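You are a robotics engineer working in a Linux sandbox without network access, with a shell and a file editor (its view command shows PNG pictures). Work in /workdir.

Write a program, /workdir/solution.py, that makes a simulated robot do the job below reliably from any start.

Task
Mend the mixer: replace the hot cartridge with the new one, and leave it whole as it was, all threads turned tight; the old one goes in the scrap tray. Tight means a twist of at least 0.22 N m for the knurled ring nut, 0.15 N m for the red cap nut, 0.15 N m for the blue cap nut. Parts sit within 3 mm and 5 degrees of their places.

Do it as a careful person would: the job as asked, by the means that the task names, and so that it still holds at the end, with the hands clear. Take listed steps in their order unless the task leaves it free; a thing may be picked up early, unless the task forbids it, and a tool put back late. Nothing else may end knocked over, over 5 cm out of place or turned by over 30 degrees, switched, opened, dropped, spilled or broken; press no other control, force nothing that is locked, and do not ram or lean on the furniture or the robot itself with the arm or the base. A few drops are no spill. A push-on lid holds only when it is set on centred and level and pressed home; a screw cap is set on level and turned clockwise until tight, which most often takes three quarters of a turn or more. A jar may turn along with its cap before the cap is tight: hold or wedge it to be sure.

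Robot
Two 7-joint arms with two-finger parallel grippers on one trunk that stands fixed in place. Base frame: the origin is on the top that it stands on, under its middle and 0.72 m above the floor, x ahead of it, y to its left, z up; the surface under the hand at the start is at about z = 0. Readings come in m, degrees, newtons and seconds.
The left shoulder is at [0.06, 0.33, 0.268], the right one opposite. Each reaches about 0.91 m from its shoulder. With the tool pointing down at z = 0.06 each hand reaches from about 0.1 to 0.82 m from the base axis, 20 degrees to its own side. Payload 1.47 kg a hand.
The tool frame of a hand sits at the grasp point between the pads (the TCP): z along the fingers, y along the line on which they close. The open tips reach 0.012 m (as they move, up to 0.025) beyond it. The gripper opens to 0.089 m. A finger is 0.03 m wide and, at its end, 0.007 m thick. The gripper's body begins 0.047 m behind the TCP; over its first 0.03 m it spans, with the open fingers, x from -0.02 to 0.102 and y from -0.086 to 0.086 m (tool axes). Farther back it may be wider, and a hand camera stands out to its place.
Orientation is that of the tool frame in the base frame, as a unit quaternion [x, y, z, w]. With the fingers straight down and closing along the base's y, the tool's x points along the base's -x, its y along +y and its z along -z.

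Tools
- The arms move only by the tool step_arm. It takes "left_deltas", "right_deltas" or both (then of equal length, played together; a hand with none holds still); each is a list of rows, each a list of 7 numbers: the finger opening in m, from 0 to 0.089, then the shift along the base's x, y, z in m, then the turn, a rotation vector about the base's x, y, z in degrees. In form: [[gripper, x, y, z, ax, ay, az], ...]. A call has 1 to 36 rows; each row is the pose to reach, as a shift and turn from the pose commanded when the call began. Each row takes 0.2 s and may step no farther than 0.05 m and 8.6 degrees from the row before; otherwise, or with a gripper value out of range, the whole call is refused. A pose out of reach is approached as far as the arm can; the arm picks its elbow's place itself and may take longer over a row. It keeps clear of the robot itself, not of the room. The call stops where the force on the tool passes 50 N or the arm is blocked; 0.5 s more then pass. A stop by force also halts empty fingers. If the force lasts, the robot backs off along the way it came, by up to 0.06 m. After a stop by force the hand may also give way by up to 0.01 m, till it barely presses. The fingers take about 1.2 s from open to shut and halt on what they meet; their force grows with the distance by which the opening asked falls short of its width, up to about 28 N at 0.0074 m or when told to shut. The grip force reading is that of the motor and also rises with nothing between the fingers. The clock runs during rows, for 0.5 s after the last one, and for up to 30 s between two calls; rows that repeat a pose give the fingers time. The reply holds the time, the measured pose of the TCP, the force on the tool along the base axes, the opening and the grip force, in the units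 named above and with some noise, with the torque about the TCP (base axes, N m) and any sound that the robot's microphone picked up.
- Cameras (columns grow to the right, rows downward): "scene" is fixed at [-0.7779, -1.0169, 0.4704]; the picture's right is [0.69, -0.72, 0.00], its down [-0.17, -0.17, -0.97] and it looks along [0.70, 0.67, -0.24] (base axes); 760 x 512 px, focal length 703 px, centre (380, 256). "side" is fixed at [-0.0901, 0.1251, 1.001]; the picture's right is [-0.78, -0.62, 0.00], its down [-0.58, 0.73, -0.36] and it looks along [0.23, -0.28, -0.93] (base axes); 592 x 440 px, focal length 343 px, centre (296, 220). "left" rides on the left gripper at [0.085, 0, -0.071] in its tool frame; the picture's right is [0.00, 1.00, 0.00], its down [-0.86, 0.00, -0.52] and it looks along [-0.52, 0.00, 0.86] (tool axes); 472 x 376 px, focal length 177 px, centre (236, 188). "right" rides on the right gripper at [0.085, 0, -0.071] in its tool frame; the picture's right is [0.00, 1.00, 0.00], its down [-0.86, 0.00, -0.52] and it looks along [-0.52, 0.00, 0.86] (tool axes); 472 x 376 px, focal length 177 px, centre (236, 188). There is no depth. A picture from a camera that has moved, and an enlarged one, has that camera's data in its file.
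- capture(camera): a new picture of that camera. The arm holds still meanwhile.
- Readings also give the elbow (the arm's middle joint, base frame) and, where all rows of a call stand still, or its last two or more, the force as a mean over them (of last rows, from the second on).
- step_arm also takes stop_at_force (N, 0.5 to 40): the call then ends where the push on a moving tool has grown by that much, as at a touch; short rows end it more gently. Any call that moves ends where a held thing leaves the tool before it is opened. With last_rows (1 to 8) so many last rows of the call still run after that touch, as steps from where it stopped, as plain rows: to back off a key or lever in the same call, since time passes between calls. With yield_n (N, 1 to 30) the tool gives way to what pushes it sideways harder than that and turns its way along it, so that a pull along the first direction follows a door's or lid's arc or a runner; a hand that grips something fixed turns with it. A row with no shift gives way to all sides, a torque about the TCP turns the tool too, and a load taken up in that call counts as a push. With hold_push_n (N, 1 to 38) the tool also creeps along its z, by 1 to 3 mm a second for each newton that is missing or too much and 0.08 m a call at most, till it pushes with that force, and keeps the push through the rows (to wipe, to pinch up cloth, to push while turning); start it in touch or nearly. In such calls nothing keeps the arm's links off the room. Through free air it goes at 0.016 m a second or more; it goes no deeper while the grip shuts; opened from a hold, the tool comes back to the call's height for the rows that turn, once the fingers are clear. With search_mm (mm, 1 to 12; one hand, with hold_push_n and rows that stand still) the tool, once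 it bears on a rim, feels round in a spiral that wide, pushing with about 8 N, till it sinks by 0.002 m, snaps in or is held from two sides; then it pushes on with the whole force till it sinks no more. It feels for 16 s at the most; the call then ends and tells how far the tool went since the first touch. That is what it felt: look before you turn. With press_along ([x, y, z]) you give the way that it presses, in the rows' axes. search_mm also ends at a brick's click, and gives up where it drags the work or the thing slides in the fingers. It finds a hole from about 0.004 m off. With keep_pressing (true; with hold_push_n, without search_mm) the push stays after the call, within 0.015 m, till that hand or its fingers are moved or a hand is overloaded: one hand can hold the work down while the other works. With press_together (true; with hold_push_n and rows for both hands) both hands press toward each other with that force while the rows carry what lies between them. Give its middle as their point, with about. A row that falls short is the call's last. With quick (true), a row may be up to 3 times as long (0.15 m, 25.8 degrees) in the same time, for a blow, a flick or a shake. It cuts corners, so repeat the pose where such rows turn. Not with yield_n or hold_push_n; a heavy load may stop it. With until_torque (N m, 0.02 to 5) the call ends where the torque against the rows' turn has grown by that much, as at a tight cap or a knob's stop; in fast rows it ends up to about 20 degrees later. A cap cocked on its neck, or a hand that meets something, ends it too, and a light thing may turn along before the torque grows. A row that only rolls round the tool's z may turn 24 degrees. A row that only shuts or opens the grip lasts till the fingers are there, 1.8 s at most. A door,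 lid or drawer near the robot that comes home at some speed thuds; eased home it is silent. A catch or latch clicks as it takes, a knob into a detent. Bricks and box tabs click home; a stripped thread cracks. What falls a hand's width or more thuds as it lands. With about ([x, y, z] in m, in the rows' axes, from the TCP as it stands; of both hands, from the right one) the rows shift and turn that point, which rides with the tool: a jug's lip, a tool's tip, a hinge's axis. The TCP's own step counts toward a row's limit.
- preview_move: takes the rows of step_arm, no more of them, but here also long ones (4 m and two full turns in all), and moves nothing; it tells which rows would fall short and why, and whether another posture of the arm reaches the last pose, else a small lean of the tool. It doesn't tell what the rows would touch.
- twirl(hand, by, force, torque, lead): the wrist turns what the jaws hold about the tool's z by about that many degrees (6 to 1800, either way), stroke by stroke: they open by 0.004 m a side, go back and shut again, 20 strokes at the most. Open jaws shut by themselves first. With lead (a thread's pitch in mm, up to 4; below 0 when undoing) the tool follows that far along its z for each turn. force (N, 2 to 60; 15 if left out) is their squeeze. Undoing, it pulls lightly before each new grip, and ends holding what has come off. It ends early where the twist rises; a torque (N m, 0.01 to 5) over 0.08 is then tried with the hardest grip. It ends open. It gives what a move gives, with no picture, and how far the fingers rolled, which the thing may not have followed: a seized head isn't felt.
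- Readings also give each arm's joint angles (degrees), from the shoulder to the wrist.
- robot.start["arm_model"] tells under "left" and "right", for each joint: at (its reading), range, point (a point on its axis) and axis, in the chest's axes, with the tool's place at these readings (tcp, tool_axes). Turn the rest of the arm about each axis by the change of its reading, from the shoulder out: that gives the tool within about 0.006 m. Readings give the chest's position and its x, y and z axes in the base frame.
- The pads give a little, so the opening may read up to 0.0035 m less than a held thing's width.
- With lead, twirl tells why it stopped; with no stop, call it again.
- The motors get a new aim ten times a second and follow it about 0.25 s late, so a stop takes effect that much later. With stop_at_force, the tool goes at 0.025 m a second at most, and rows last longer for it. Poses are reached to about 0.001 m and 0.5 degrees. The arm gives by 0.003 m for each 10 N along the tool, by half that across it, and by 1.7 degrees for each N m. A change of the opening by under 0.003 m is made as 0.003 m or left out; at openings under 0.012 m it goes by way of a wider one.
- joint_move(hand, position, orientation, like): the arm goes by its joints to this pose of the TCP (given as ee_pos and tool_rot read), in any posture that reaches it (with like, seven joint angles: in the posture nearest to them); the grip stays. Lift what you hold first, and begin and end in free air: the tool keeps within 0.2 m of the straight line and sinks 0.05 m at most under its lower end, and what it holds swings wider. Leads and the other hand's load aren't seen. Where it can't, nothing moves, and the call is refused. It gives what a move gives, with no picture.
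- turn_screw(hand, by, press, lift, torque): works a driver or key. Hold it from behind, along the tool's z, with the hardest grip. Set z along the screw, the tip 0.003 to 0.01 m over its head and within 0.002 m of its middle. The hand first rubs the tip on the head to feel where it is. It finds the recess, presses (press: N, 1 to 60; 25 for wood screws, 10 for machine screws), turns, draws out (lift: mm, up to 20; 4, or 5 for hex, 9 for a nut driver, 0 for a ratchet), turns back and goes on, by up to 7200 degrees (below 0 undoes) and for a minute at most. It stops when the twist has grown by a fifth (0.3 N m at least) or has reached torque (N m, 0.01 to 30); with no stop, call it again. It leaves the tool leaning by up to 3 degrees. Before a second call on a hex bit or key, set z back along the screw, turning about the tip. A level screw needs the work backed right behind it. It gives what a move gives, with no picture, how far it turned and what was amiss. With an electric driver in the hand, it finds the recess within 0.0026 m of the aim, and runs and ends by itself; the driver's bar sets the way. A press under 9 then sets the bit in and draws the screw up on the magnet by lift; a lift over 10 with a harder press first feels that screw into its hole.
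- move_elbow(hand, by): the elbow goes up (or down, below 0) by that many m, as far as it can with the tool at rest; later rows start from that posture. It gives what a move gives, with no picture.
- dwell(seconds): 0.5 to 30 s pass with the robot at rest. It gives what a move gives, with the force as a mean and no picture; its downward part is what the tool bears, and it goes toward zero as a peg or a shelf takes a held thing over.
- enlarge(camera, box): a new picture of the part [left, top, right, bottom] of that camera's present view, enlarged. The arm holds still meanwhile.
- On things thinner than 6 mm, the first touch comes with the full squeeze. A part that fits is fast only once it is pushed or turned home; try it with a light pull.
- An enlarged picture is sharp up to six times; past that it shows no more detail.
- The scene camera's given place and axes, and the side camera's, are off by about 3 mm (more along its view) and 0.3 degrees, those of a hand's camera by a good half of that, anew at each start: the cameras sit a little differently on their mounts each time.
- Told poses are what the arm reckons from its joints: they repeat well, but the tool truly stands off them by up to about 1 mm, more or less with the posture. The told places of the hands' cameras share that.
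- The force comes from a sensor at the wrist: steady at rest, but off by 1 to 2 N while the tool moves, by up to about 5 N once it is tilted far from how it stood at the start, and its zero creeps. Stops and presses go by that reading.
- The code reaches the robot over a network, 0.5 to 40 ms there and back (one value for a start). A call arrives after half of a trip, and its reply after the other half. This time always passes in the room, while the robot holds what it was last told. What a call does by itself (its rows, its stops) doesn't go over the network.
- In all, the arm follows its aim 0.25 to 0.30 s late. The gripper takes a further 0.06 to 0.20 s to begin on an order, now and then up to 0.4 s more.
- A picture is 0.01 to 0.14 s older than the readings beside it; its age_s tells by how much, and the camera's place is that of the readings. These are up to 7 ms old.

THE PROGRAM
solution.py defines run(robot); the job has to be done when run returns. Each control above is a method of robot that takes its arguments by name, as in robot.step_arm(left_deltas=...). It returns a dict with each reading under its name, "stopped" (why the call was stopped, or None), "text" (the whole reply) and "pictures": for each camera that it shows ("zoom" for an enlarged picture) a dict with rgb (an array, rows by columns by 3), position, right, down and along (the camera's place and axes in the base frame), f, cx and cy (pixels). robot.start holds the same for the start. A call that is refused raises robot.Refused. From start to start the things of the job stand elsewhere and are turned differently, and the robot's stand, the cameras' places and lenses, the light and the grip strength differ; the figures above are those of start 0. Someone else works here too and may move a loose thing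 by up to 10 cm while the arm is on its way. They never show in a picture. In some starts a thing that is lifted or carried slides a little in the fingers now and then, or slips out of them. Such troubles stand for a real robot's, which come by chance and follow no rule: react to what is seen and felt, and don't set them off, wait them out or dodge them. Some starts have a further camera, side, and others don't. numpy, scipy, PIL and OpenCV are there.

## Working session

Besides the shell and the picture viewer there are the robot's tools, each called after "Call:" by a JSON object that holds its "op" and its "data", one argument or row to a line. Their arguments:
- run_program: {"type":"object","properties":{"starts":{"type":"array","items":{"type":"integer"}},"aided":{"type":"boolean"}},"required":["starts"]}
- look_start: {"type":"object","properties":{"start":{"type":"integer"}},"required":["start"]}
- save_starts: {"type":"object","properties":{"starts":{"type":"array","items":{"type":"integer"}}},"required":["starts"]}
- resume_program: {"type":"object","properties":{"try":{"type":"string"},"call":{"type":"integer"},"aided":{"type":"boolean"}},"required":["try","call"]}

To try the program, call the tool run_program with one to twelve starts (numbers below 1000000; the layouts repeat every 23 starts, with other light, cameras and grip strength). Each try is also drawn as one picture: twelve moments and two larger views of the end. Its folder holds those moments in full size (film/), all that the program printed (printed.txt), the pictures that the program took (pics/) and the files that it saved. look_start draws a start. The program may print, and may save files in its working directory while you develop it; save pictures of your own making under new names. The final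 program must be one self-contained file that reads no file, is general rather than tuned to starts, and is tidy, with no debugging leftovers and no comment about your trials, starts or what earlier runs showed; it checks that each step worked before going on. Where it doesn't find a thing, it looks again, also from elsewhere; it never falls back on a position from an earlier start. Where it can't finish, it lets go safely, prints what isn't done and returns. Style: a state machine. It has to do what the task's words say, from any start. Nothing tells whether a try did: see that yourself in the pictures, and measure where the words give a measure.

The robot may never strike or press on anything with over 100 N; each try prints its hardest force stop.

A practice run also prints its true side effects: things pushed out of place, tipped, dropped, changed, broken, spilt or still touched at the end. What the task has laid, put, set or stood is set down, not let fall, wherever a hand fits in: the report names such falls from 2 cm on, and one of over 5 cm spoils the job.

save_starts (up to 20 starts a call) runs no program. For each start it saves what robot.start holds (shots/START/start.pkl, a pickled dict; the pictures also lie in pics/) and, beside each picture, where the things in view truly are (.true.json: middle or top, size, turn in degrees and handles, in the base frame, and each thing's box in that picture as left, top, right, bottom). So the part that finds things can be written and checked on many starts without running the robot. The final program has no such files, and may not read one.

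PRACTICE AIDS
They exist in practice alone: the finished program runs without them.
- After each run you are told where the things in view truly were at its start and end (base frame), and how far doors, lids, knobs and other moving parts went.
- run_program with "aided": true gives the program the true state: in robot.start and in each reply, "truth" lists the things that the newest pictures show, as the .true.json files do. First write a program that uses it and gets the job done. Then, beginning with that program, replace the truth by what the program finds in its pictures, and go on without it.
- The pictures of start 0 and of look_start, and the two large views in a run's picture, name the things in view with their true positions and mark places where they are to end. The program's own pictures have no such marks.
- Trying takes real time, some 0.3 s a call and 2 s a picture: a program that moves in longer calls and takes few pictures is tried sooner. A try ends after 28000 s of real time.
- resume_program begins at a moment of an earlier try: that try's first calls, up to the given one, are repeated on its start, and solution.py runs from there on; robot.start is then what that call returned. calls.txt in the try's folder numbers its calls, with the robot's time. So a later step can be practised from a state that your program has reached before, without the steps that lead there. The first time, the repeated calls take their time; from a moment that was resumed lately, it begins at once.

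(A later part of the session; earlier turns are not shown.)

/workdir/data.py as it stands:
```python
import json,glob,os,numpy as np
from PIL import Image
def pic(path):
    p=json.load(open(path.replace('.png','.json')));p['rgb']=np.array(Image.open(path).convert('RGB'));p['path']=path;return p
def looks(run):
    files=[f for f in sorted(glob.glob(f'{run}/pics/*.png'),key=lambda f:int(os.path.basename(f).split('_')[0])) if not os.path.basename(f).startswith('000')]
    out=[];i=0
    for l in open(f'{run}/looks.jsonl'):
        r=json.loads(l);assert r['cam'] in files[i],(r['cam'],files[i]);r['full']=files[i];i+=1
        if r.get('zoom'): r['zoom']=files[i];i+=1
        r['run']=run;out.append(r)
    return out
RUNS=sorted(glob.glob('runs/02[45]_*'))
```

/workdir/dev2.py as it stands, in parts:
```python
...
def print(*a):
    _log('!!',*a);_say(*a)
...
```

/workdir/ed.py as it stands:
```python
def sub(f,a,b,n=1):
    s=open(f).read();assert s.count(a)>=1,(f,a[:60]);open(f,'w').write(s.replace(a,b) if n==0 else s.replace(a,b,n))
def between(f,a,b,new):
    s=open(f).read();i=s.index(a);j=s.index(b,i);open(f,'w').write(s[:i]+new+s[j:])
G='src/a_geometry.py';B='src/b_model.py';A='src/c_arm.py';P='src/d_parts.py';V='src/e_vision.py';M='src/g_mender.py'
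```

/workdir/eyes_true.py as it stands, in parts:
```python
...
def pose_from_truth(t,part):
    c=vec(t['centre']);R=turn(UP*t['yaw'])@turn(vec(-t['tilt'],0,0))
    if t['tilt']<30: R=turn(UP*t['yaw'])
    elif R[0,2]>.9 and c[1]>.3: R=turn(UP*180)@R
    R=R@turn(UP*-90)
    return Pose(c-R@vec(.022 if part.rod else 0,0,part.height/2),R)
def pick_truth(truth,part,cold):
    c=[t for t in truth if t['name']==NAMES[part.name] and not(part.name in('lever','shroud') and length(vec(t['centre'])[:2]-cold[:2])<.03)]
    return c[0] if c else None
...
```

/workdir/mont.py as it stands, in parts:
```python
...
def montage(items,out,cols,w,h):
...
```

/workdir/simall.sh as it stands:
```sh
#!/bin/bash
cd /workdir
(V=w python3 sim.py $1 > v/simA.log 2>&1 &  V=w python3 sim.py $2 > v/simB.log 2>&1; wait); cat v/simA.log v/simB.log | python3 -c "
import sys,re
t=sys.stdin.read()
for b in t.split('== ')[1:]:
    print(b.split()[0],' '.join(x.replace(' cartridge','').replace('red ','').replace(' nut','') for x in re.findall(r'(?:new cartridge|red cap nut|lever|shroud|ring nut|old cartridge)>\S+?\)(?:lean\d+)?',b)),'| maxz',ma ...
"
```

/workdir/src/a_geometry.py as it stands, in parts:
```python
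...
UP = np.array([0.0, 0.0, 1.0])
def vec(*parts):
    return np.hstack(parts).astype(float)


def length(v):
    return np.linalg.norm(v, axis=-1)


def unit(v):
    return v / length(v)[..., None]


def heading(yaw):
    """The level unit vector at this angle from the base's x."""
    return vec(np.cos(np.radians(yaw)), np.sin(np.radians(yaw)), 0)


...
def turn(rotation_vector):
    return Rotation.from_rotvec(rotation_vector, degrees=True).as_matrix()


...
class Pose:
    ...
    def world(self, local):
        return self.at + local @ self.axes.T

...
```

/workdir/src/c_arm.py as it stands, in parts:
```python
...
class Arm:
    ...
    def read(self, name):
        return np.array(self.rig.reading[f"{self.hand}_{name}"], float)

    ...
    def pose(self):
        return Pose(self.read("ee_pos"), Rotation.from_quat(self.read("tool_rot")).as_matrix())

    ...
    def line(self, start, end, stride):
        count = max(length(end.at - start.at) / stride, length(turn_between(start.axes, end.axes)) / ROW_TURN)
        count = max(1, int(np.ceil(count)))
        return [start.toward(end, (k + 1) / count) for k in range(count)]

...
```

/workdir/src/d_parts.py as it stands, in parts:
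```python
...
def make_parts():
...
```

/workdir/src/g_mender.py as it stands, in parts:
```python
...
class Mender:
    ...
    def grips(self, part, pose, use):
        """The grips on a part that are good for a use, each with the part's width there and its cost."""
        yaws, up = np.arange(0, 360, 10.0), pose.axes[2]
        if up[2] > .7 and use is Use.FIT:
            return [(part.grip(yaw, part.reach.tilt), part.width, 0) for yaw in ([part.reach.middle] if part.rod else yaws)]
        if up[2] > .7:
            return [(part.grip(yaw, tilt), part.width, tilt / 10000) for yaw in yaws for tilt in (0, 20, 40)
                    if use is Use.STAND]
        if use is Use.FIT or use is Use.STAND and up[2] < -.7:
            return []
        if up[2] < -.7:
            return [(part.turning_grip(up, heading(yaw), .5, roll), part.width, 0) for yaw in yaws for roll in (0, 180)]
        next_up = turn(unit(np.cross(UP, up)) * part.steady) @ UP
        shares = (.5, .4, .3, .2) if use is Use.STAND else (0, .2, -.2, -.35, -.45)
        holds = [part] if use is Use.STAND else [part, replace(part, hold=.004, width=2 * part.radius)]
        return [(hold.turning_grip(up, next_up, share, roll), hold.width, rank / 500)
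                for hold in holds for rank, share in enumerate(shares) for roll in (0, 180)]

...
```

```bash
cd /workdir && python3 - <<'EOF'
from ed import *
sub(M,"(0, .2, -.2, -.35, -.45)","(0, .2, -.2, -.25, -.3, -.35, -.45)")
EOF
timeout 570 ./simall.sh "18 1 3 4 5 6 7 8 10 11" "19 12 13 14 15 16 17 20 21 22"
```

```text
18 new>l(0.25,0.32)lean90 new>r(0.20,0.27) cap>r(0.28,0.01) lever>r(0.34,-0.03) shroud>r(0.42,-0.05) ring>r(0.36,-0.11) old>r(0.27,-0.18)lean60 | maxz 0.23 0.52 [] True ['time 33']
1 new>l(0.20,-0.05) cap>l(0.28,-0.29) lever>l(0.32,0.19) shroud>l(0.32,0.31) ring>l(0.40,0.23) old>l(0.25,-0.50)lean60 | maxz 0.18 0.39 [] True ['time 36']
3 cap>r(0.20,0.23) lever>r(0.34,-0.03) shroud>r(0.36,-0.11) ring>r(0.42,-0.05) old>r(0.27,-0.18)lean60 | maxz 0.23 0.52 [] True ['time 20']
4 new>r(0.22,0.31) cap>r(0.20,0.23) lever>r(0.26,0.19) shroud>r(0.34,0.39) ring>r(0.36,-0.19) old>r(0.27,-0.18)lean60 | maxz 0.23 0.52 [] True ['time 24']
5 cap>l(0.20,-0.07) lever>l(0.20,0.01) shroud>l(0.34,0.15) ring>l(0.32,0.25) old>l(0.25,-0.50)lean60 | maxz 0.18 0.22 [] True ['time 14']
6 new>r(0.20,0.21) cap>r(0.20,0.29) lever>r(0.28,-0.01) shroud>r(0.36,-0.03) ring>r(0.36,-0.13) old>r(0.27,-0.18)lean60 | maxz 0.23 0.52 [] True ['time 16']
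7 new>r(0.20,0.31) cap>r(0.20,0.23) lever>r(0.36,-0.11) shroud>r(0.44,-0.11) ring>r(0.36,-0.19) old>r(0.27,-0.18)lean60 | maxz 0.23 0.52 [] True ['time 24']
8 cap>r(0.20,0.23) lever>r(0.20,0.31) shroud>r(0.28,-0.01) ring>r(0.36,-0.03) old>r(0.27,-0.18)lean60 | maxz 0.23 0.52 [] True ['time 12']
10 cap>r(0.38,-0.09) lever>r(0.36,-0.17) shroud>r(0.36,-0.25) ring>r(0.44,-0.13) old>r(0.27,-0.18)lean60 | maxz 0.23 0.52 [] True ['time 41']
11 cap>r(0.20,0.23) lever>r(0.36,-0.17) shroud>r(0.36,-0.25) ring>r(0.24,-0.29) old>r(0.27,-0.18)lean60 | maxz 0.23 0.52 [] True ['time 23']
19 new>l(0.27,0.34)lean90 new>r(0.20,0.27) cap>r(0.22,0.21) lever>r(0.26,0.31) shroud>r(0.28,-0.01) ring>r(0.36,-0.03) old>r(0.27,-0.18)lean60 | maxz 0.23 0.52 [] True ['time 19']
12 cap>r(0.26,-0.01) lever>r(0.34,-0.03) shroud>r(0.40,-0.09) ring>r(0.36,-0.17) old>r(0.27,-0.18)lean60 | maxz 0.23 0.52 [] True ['time 22']
13 cap>r(0.20,0.23) lever>r(0.36,-0.07) shroud>r(0.36,-0.15) ring>r(0.44,-0.09) old>r(0.27,-0.18)lean60 | maxz 0.23 0.52 [] True ['time 24']
14 new>r(0.20,0.21) cap>r(0.20,0.29) lever>r(0.32,0.39) shroud>r(0.36,-0.17) ring>r(0.24,-0.29) old>r(0.27,-0.18)lean60 | maxz 0.23 0.52 [] True ['time 24']
15 cap>l(0.20,-0.07) lever>l(0.20,0.01) shroud>l(0.30,-0.29) ring>l(0.26,-0.11) old>l(0.25,-0.50)lean60 | maxz 0.17  [] True ['time 8']
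16 cap>r(0.20,0.23) lever>r(0.20,0.31) shroud>r(0.28,-0.01) ring>r(0.38,-0.15) old>r(0.27,-0.18)lean60 | maxz 0.23 0.52 [] True ['time 17']
17 cap>r(0.20,0.23) lever>r(0.28,-0.01) shroud>r(0.36,-0.15) ring>r(0.44,-0.17) old>r(0.27,-0.18)lean60 | maxz 0.23 0.52 [] True ['time 15']
20 cap>r(0.20,0.29) lever>r(0.26,0.23) shroud>r(0.34,0.39) ring>r(0.36,-0.19) old>r(0.27,-0.18)lean60 | maxz 0.23 0.52 [] True ['time 20']
21 cap>r(0.20,0.29) lever>r(0.26,0.23) shroud>r(0.28,-0.01) ring>r(0.36,-0.09) old>r(0.27,-0.18)lean60 | maxz 0.23 0.52 [] True ['time 12']
22 cap>r(0.20,0.27) lever>r(0.38,-0.11) shroud>r(0.36,-0.19) ring>r(0.44,-0.17) old>r(0.27,-0.18)lean60 | maxz 0.23 0.52 [] True ['time 28']
```

```bash
cd /workdir && python3 - <<'EOF'
from data import *;from mont import montage
import collections
print(RUNS)
it=[]
for r in ['runs/025_start15','runs/025_start4','runs/025_start33']:
    L=looks(r)
    it+=[(l['full'],r[-8:]+l['cam']) for l in L if l['tag']=='survey' and l['cam']!='scene']+[(l['zoom'],'mixer') for l in L if l['tag']=='mixer']
montage(it,'v/m1.png',3,472,376)
L=looks('runs/025_start4');print(collections.Counter(l['tag'] for l in L))
print(json.dumps(L[0]['truth'])[:2500])
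print({k:v for k,v in pic(L[0]['full']).items() if k!='rgb'})
EOF
```

```text
['runs/024_start0', 'runs/024_start2', 'runs/024_start3', 'runs/024_start7', 'runs/025_start1', 'runs/025_start15', 'runs/025_start16', 'runs/025_start18', 'runs/025_start19', 'runs/025_start2', 'runs/025_start33', 'runs/025_start37', 'runs/025_start4', 'runs/025_start45', 'runs/025_start6', 'runs/025_start9']
Counter({'locate new cartridge': 5, 'survey': 3, 'locate red cap nut': 3, 'locate lever': 3, 'locate shroud': 3, 'locate ring nut': 3, 'held new cartridge': 2, 'held red cap nut': 2, 'held lever': 2, 'held shroud': 2, 'held ring nut': 2, 'held old cartridge': 2, 'rod': 2, 'mixer': 1, 'tray': 1, 'locate old cartridge': 1, 'fitted new cartridge': 1, 'fitted ring nut': 1, 'fitted shroud': 1, 'fitted lever': 1, 'fitted red cap nut': 1})
[{"name": "new cartridge", "centre": [0.382, 0.404, 0.039], "size": [0.02, 0.02, 0.078], "yaw": -113.0, "tilt": 0, "foot_top_z": [0.0, 0.078]}, {"name": "chrome shroud", "centre": [0.065, 0.225, 0.062], "size": [0.046, 0.046, 0.036], "yaw": -90.0, "tilt": 0, "foot_top_z": [0.044, 0.08]}, {"name": "tap lever", "centre": [0.043, 0.225, 0.089], "size": [0.028, 0.072, 0.018], "yaw": -90.0, "tilt": 0, "foot_top_z": [0.08, 0.098]}, {"name": "chrome shroud", "centre": [0.065, 0.075, 0.062], "size": [0.046, 0.046, 0.036], "yaw": -90.0, "tilt": 0, "foot_top_z": [0.044, 0.08]}, {"name": "tap lever", "centre": [0.043, 0.075, 0.089], "size": [0.028, 0.072, 0.018], "yaw": -90.0, "tilt": 0, "foot_top_z": [0.08, 0.098]}, {"name": "red cap nut", "centre": [0.065, 0.225, 0.106], "size": [0.024, 0.024, 0.016], "yaw": -90.0, "tilt": 0, "foot_top_z": [0.098, 0.114]}, {"name": "blue cap nut", "centre": [0.065, 0.075, 0.106], "size": [0.024, 0.024, 0.016], "yaw": -90.0, "tilt": 0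, "foot_top_z": [0.098, 0.114]}, {"name": "scrap", "top": [0.235, -0.15, 0.004], "size": [0.124, 0.094], "yaw": -90.0}, {"name": "leaflet", "centre": [0.424, 0.103, 0.133], "size": [0.42, 0.193, 0.265], "yaw": -91.0, "tilt": 0, "foot_top_z": [0.0, 0.265]}, {"name": "scrap tray", "centre": [0.235, -0.15, 0.015], "size": [0.13, 0.1, 0.03], "yaw": -90.0, "tilt": 0, "foot_top_z": [0.0, 0.03]}]
{'position': [0.3352, 0.2501, 0.471], 'right': [-0.0016, -1.0, -0.0043], 'down': [-0.8569, -0.0009, 0.5155], 'along': [-0.5155, 0.0045, -0.8569], 'f': 177.4, 'cx': 236.0, 'cy': 188.0, 'age_s': 0.025, 'path': 'runs/025_start4/pics/007_left.png'}
```

View /workdir/v/m1.png

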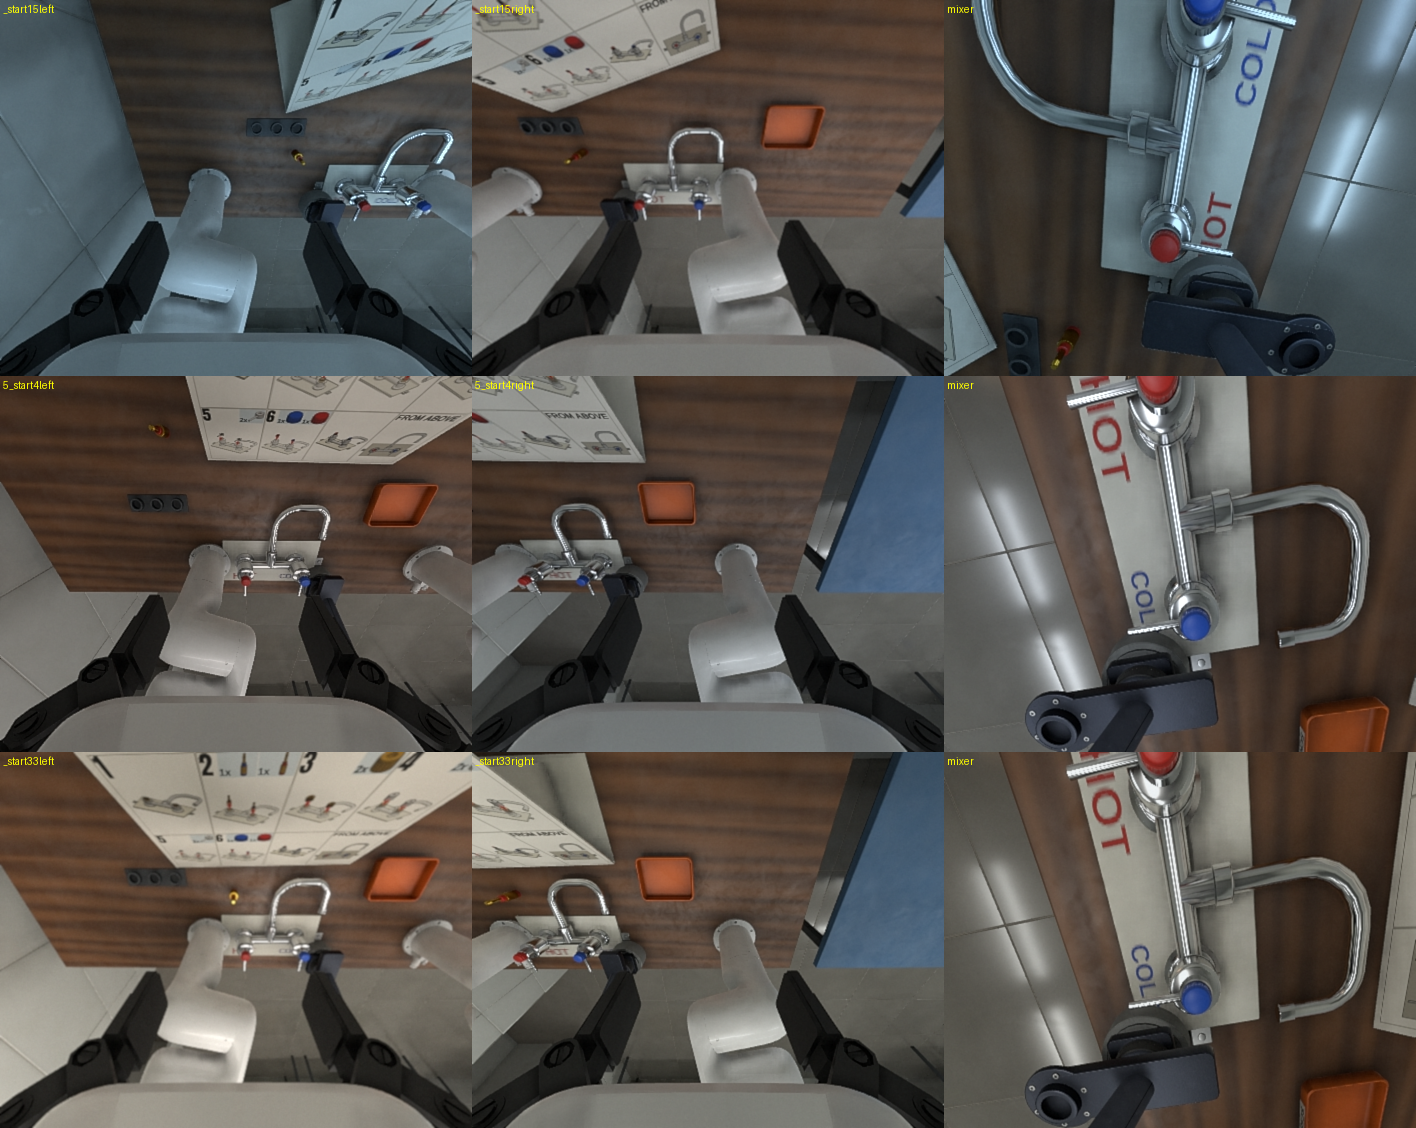

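```bash
cd /workdir && python3 - <<'EOF'
from data import *;from mont import montage
it=[]
for r in ['runs/025_start15','runs/025_start4','runs/025_start33','runs/025_start19','runs/024_start7']:
    L=looks(r)
    for n in ['new cartridge','red cap nut','lever','shroud','ring nut']:
        ls=[l for l in L if l['tag']=='locate '+n]
        it+=[(ls[0]['zoom'],r[-3:]+n)]
    ls=[l for l in L if l['tag']=='locate old cartridge']
    it+=[(ls[0]['zoom'],'old')]
montage(it,'v/m1.png',6,262,208)
it=[]
for r in ['runs/025_start15','runs/025_start4','runs/025_start33','runs/025_start19','runs/024_start7']:
    L=looks(r)
    for n in ['new cartridge','red cap nut','lever','shroud','ring nut']:
        ls=[l for l in L if l['tag']=='locate '+n]
        it+=[(ls[-1]['zoom'],r[-3:]+n)]
    ls=[l for l in L if l['tag']=='rod']
    it+=[(ls[0]['zoom'],'rod')]
montage(it,'v/m2.png',6,262,208)
EOF
```

```text
Traceback (most recent call last):
  File "<stdin>", line 18, in <module>
IndexError: list index out of range
```

View /workdir/v/m1.png

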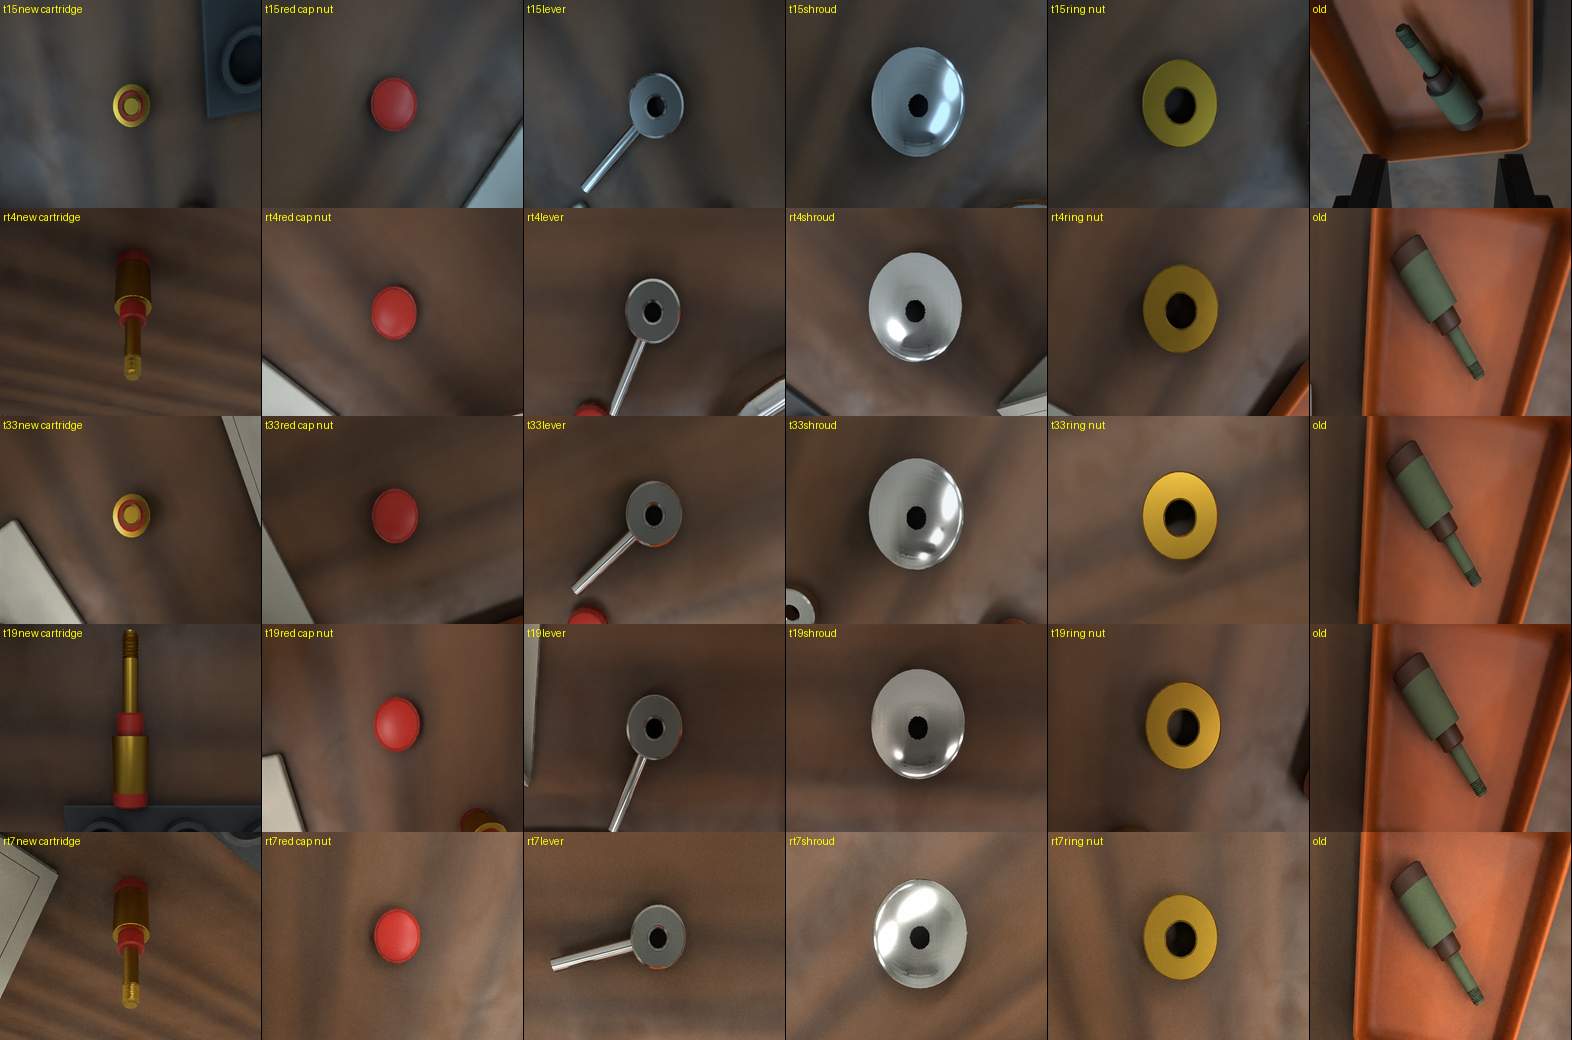

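View /workdir/v/m2.png

```text
The path /workdir/v/m2.png does not exist. Please provide a valid path.
```

```bash
cd /workdir && python3 - <<'EOF'
from data import *;from mont import montage
it=[]
for r in ['runs/025_start15','runs/025_start4','runs/025_start33','runs/025_start19','runs/025_start6']:
    L=looks(r)
    for n in ['new cartridge','red cap nut','lever','shroud','ring nut']:
        ls=[l for l in L if l['tag']=='locate '+n]
        it+=[(ls[-1]['zoom'],r[-3:]+n)]
    ls=[l for l in L if l['tag']=='rod']
    it+=[(ls[0]['zoom'],'rod')]
montage(it,'v/m2.png',6,262,208)
EOF
```

```text
(no output)
```

View /workdir/v/m2.png

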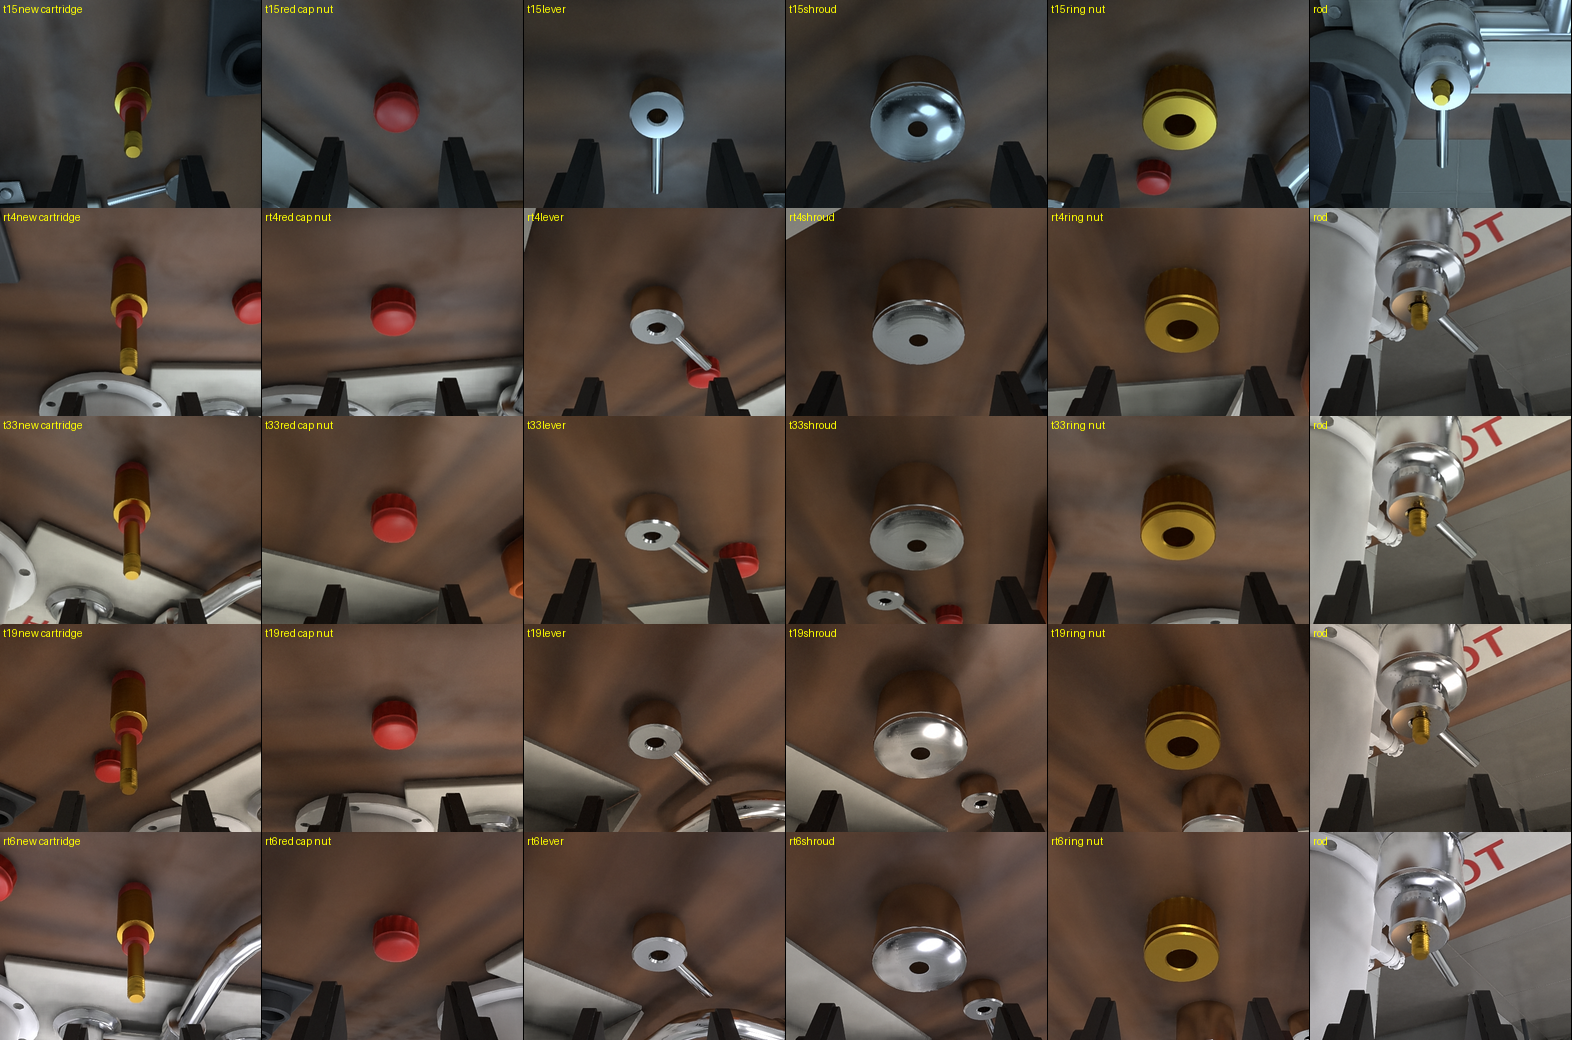

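```bash
cd /workdir && cat > vb.py <<'EOF'
import glob,json,sys,os,time,cv2,numpy as np
np.set_printoptions(precision=3,suppress=True,linewidth=200)
for f in sorted(glob.glob('src/[a-d]_*.py'))+['eyes_true.py']: exec(compile(open(f).read(),f,'exec'))
from data import *;from mont import montage
PARTS={p.name:p for p in make_parts()}
def cold_of(run):
    for l in looks(run):
        for t in l['truth']:
            if t['name']=='blue cap nut': return vec(t['centre'])
def proj(p,X):
    d=X-np.array(p['position']);z=d@np.array(p['along'])
    return np.stack([p['cx']+p['f']*(d@np.array(p['right']))/z,p['cy']+p['f']*(d@np.array(p['down']))/z],-1)
def true_pose(l,name,cold):
    t=pick_truth(l['truth'],PARTS[name],cold);return t and pose_from_truth(t,PARTS[name])
def unrolled(p,pose,half=.03,lo=-.01,hi=.09,res=.0002):
    # image resampled on the plane through the part's axis that faces the camera
    ax=pose.axes[:,2];side=unit(np.cross(ax,np.array(p['position'])-pose.at))
    s,z=np.meshgrid(np.arange(-half,half,res),np.arange(hi,lo,-res))
    uv=proj(p,pose.at+s[...,None]*side+z[...,None]*ax).astype(np.float32)-.5
    return cv2.remap(p['rgb'],uv[...,0],uv[...,1],cv2.INTER_CUBIC)
EOF
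python3 - <<'EOF'
exec(open('/workdir/vb.py').read())
it=[]
for r,n,k in [('runs/025_start19','new cartridge',0),('runs/025_start19','old cartridge',0),('runs/025_start6','new cartridge',-1),('runs/025_start6','red cap nut',-1),('runs/025_start6','lever',-1),('runs/025_start6','shroud',-1),('runs/025_start6','ring nut',-1)]:
    l=[l for l in looks(r) if l['tag']=='locate '+n][k];p=pic(l['zoom']);P=true_pose(l,n,cold_of(r))
    if n=='old cartridge' :
        pass
    im=unrolled(p,P,.026,-.025,.09,.0002).copy();im=np.clip(im*1.5,0,255).astype(np.uint8)
    for z in range(0,90,10): cv2.line(im,(0,int((90-z)/.2)),(12,int((90-z)/.2)),(0,255,0))
    e=np.array(p['position'])-P.at;print(n,np.degrees(np.arccos(unit(e)@P.axes[:,2])),length(e))
    it.append((im,n))
montage(it,'v/m1.png',7,260,575)
EOF
```

```text
new cartridge 78.90039322134442 0.20310081240605615
old cartridge 78.93038746815738 0.22264235433390148
new cartridge 33.37795813630736 0.19962647619992696
red cap nut 52.46055483850173 0.17314739385852734
lever 46.53803307957331 0.16340227523355982
shroud 40.46275179006403 0.16889493775717496
ring nut 41.791940572368944 0.16363324845519628
```

View /workdir/v/m1.png

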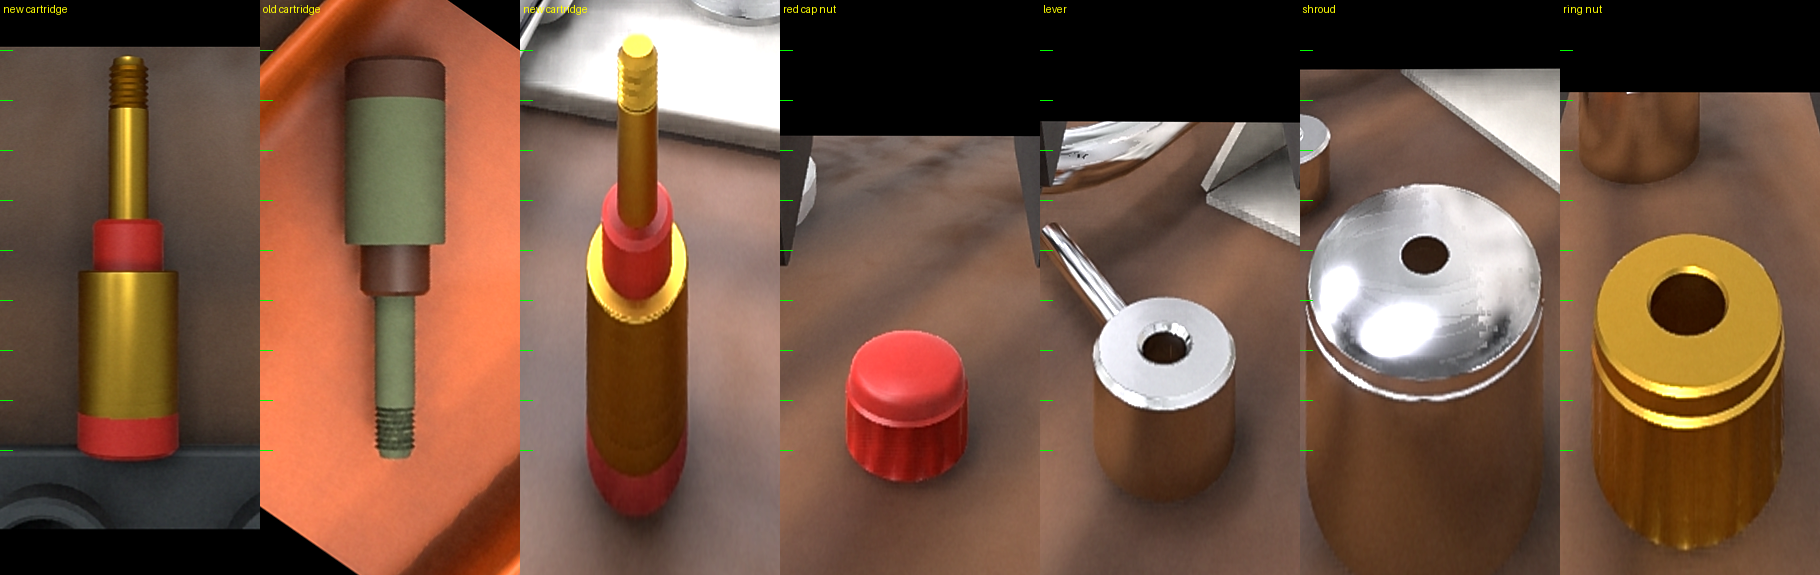

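```bash
cd /workdir && cat > t5.py <<'EOF'
exec(open('vb.py').read())
S={}
def add(m,p,X,grey,run):
    uv=proj(p,X).reshape(-1,2).astype(int);H,W=p['rgb'].shape[:2]
    ok=(uv[:,0]>=0)&(uv[:,0]<W)&(uv[:,1]>=0)&(uv[:,1]<H)
    c=cv2.GaussianBlur(p['rgb'].astype(np.float32),(0,0),.8)[uv[ok,1],uv[ok,0]]
    if len(c): S.setdefault(m,[]).append(np.log(c/grey+.03))
ring=lambda r,z,n=12:np.array([heading(a)*r+UP*z for a in np.linspace(0,360,n,endpoint=False)])
for r in RUNS:
    L=looks(r);cold=cold_of(r);G={}
    for l in L:
        if l['tag']=='survey' and l['cam']!='scene': G[l['cam']]=np.median(pic(l['full'])['rgb'][345:372,150:320].reshape(-1,3),0)
    gs=np.array([np.median(pic(l['full'])['rgb'][345:372,150:320].reshape(-1,3),0) for l in L if l['cam']==L[3]['cam']][:30:3])
    print(r,G,'range',gs.min(0),gs.max(0))
    for l in L:
        g=G.get(l['cam'])
        if l['tag']=='survey' and l['cam']!='scene':
            p=pic(l['full']);m=cold+vec(0,.15,0);m[2]=0
            add('cap-far',p,m+ring(.004,.114,4),g,r) if abs(m[1]-p['position'][1])<.2 else 0
            add('blue',p,cold+ring(.004,.008,4),g,r)
            for t in l['truth']:
                if t['name']=='scrap tray': add('orange',p,vec(t['centre'])+ring(.035,0),g,r)
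                if t['name']=='leaflet': add('paper',p,vec(t['centre'][:2],0)+np.array([turn(UP*(t['yaw']+90))@vec(-.0965+.68*z,y,z) for z in(.01,.03) for y in np.linspace(-.18,.18,9)]),g,r)
            add('rack',p,m+vec(.17,.225,.006)+np.array([(x,y,0) for x in(-.012,0,.012) for y in np.linspace(-.06,.06,5)]),g,r)
        if l['tag'].startswith('locate') and l.get('zoom'):
            n=l['tag'][7:];P=true_pose(l,n,cold);p=pic(l['zoom'])
            if not P: continue
            v=unit(np.array(p['position'])-P.at);up=P.axes[2,2]>.9
            side=unit(v-P.axes[:,2]*(v@P.axes[:,2]))
            if n=='old cartridge': add('green',p,P.world(np.array([UP*z for z in(.016,.02,.025,.058,.062)])),g,r);continue
            add('wood',p,P.at+np.cross(side,UP)*np.array([[-.04],[-.034],[.034],[.04]]),g,r)
            if not up: continue
            if n=='red cap nut': add('red',p,P.world(ring(.006,.015,6)),g,r)
            if n=='lever': add('chrome',p,P.world(ring(.009,.018,6)),g,r);add('hole',p,P.world(ring(.001,.018,2)),g,r)
            if n=='shroud': add('chrome',p,P.world(ring(.013,.035,8)),g,r);add('hole',p,P.world(ring(.001,.036,2)),g,r)
            if n=='ring nut': add('brass',p,P.world(ring(.013,.026,8)),g,r);add('hole',p,P.world(ring(.002,.026,2)),g,r)
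            if n=='new cartridge' and v[2]<.92:
                add('brass-side',p,P.at+side*.01+np.array([UP*z for z in(.015,.02,.025,.03)]),g,r);add('red-side',p,P.at+side*.007+UP*.042,g,r)
col={'wood':(150,100,60),'red':(255,0,0),'red-side':(255,120,160),'cap-far':(160,0,60),'blue':(0,80,255),'orange':(255,140,0),'paper':(255,255,255),'rack':(0,160,160),'green':(0,220,0),'chrome':(170,170,255),'hole':(110,0,160),'brass':(255,255,0),'brass-side':(170,170,0)}
im=np.zeros((800,1600,3),np.uint8)
for k in np.arange(-2,2.01,.5):
    cv2.line(im,(int(200+k*330),0),(int(200+k*330),800),(50,50,50));cv2.line(im,(0,int(300-k*260)),(800,int(300-k*260)),(50,50,50))
    cv2.line(im,(int(1000+k*260),0),(int(1000+k*260),800),(50,50,50));cv2.line(im,(800,int(300-k*200)),(1600,int(300-k*200)),(50,50,50))
for i,(m,c) in enumerate(S.items()):
    c=np.vstack(c);a,b,Lm=c[:,0]-c[:,1],c[:,2]-c[:,1],c.max(1)
    print(m,len(c),'a',np.percentile(a,[3,20,50,80,97]),'b',np.percentile(b,[3,20,50,80,97]),'L',np.percentile(Lm,[3,20,50,80,97]))
    for x,y,z in zip(a,b,Lm):
        cv2.circle(im,(int(200+x*330),int(300-y*260)),1,col[m],-1);cv2.circle(im,(int(1000+(x-y)*260),int(300-z*200)),1,col[m],-1)
    cv2.putText(im,m,(5,500+20*i),0,.6,col[m])
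Image.fromarray(im).save('v/m1.png')
EOF
python3 t5.py
```

```text
runs/024_start0 {'left': array([149., 137., 127.]), 'right': array([163., 149., 140.])} range [104.  90.  80.] [238. 222. 214.]
runs/024_start2 {'left': array([130., 123., 113.]), 'right': array([137., 138., 131.])} range [111. 105.  96.] [140. 142. 140.]
runs/024_start3 {'left': array([118., 120., 120.]), 'right': array([136., 135., 130.])} range [105.  96.  90.] [148. 147. 144.]
runs/024_start7 {'left': array([134., 137., 130.]), 'right': array([141., 140., 129.])} range [98. 77. 65.] [158. 157. 149.]
runs/025_start1 {'left': array([119., 120., 116.]), 'right': array([120., 117., 111.])} range [90. 83. 77.] [151. 150. 148.]
runs/025_start15 {'left': array([ 87., 106., 116.]), 'right': array([122., 123., 120.])} range [73. 87. 95.] [157. 191. 213.]
runs/025_start16 {'left': array([128., 131., 130.]), 'right': array([83., 84., 81.])} range [68. 63. 59.] [111. 112. 110.]
runs/025_start18 {'left': array([130., 126., 122.]), 'right': array([143., 135., 128.])} range [143. 135. 128.] [143. 135. 128.]
runs/025_start19 {'left': array([114., 119., 116.]), 'right': array([139., 133., 124.])} range [98. 86. 77.] [167. 158. 145.]
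runs/025_start2 {'left': array([131., 123., 114.]), 'right': array([137., 137., 130.])} range [107. 104. 101.] [152. 151. 146.]
runs/025_start33 {'left': array([152., 148., 136.]), 'right': array([123., 124., 117.])} range [87. 84. 81.] [133. 134. 129.]
runs/025_start37 {'left': array([145., 155., 159.]), 'right': array([112., 116., 117.])} range [86. 82. 80.] [117. 120. 125.]
runs/025_start4 {'left': array([116., 114., 107.]), 'right': array([113., 118., 118.])} range [79. 75. 71.] [125. 129. 132.]
runs/025_start45 {'left': array([128., 130., 126.]), 'right': array([125., 121., 117.])} range [97. 86. 80.] [158. 153. 150.]
runs/025_start6 {'left': array([124., 122., 120.]), 'right': array([147., 147., 149.])} range [113. 109. 108.] [153. 149. 150.]
runs/025_start9 {'left': array([156., 153., 151.]), 'right': array([145., 146., 146.])} range [82. 78. 77.] [145. 146. 146.]
blue 128 a [-0.437 -0.357 -0.3   -0.248 -0.119] b [0.477 0.58  0.622 0.683 0.725] L [0.025 0.154 0.234 0.28  0.324]
paper 509 a [0.015 0.022 0.029 0.035 0.053] b [-0.06  -0.035 -0.022 -0.015 -0.006] L [-0.144  0.136  0.27   0.346  0.436]
rack 285 a [-0.084 -0.048 -0.027 -0.014  0.015] b [0.025 0.048 0.058 0.071 0.099] L [-1.72  -1.208 -0.965 -0.846 -0.571]
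cap-far 64 a [0.396 0.726 0.798 0.888 1.045] b [-0.055 -0.025 -0.01   0.004  0.029] L [0.057 0.14  0.191 0.233 0.264]
orange 348 a [0.533 0.577 0.604 0.635 0.665] b [-0.438 -0.392 -0.348 -0.308 -0.269] L [-0.097  0.117  0.229  0.283  0.326]
wood 1046 a [0.03  0.212 0.256 0.302 1.199] b [-0.805 -0.212 -0.149 -0.097  0.008] L [-1.026 -0.563 -0.363 -0.163  0.102]
brass-side 96 a [0.267 0.552 0.62  0.683 0.772] b [-1.917 -1.775 -1.624 -1.46  -0.97 ] L [-1.041 -0.917 -0.782 -0.583 -0.279]
red-side 24 a [1.119 1.267 1.421 1.481 1.516] b [-0.7   -0.528 -0.463 -0.345 -0.23 ] L [-0.666 -0.424 -0.279 -0.188 -0.148]
red 240 a [0.695 0.876 1.124 1.197 1.254] b [-0.132 -0.108 -0.072 -0.023  0.004] L [0.044 0.162 0.304 0.389 0.476]
chrome 594 a [-0.031 -0.015 -0.007 -0.     0.019] b [-0.018 -0.005  0.009  0.024  0.048] L [-0.6   -0.401 -0.015  0.169  0.689]
hole 254 a [-0.081  0.021  0.169  0.461  0.884] b [-1.177 -0.53  -0.153  0.002  0.092] L [-2.71  -2.388 -2.027 -1.411 -1.154]
brass 336 a [0.225 0.24  0.255 0.265 0.29 ] b [-1.171 -1.101 -1.052 -1.014 -0.922] L [-0.216 -0.068  0.136  0.328  0.563]
green 70 a [-0.12  -0.11  -0.104 -0.098 -0.083] b [-0.247 -0.237 -0.23  -0.219 -0.212] L [-0.414 -0.379 -0.28  -0.23  -0.135]
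```

View /workdir/v/m1.png

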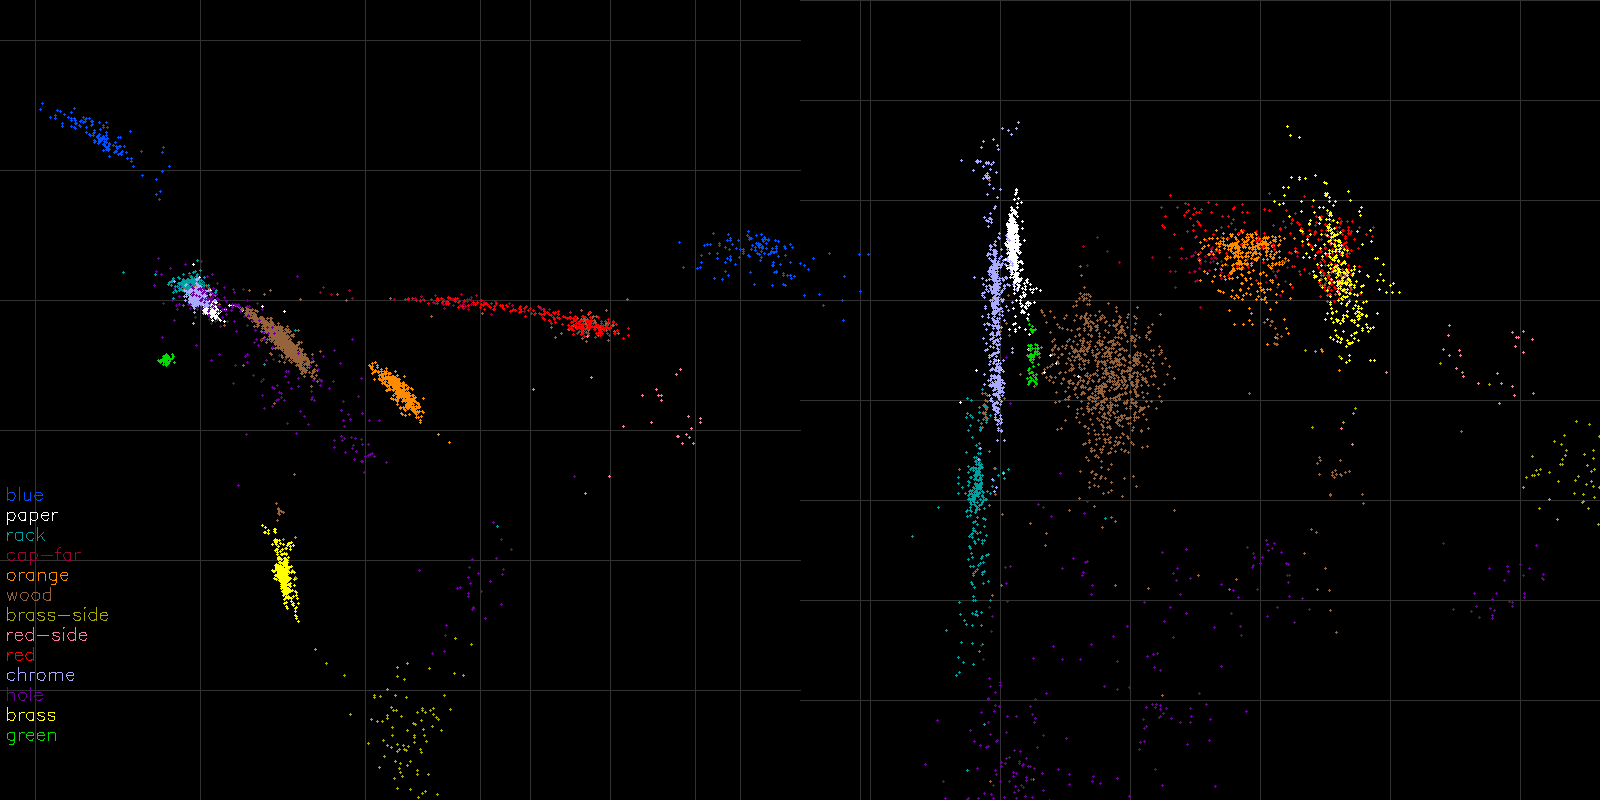

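```bash
cd /workdir && python3 - <<'EOF'
exec(open('/workdir/vb.py').read())
def top(p,c,z,half,res):
    y,x=np.meshgrid(np.arange(half[1],-half[1],-res),np.arange(half[0],-half[0],-res))
    uv=proj(p,np.stack([c[0]+x,c[1]+y,x*0+z],-1)).astype(np.float32)-.5
    im=np.clip(cv2.remap(p['rgb'],uv[...,0],uv[...,1],cv2.INTER_CUBIC)*2.,0,255).astype(np.uint8)
    for k in np.arange(-.3,.3,.01):
        cv2.line(im,(int((half[1]-k)/res),0),(int((half[1]-k)/res),8+8*(abs(k)<1e-6)),(0,255,0));cv2.line(im,(0,int((half[0]-k)/res)),(8+8*(abs(k)<1e-6),int((half[0]-k)/res)),(0,255,0))
    return im
it=[]
for r in ['runs/025_start19','runs/025_start18','runs/025_start16']:
    L=[l for l in looks(r) if l['tag']=='locate new cartridge']
    for k,key in ((0,'full'),(0,'zoom'),):
        p=pic(L[k][key]);it.append((top(p,(.235,.45),.006,(.05,.1),.0003),r[-2:]+str(np.round(p['position'],3))))
montage(it,'v/m1.png',2,667,334)
EOF
```

```text
(no output)
```

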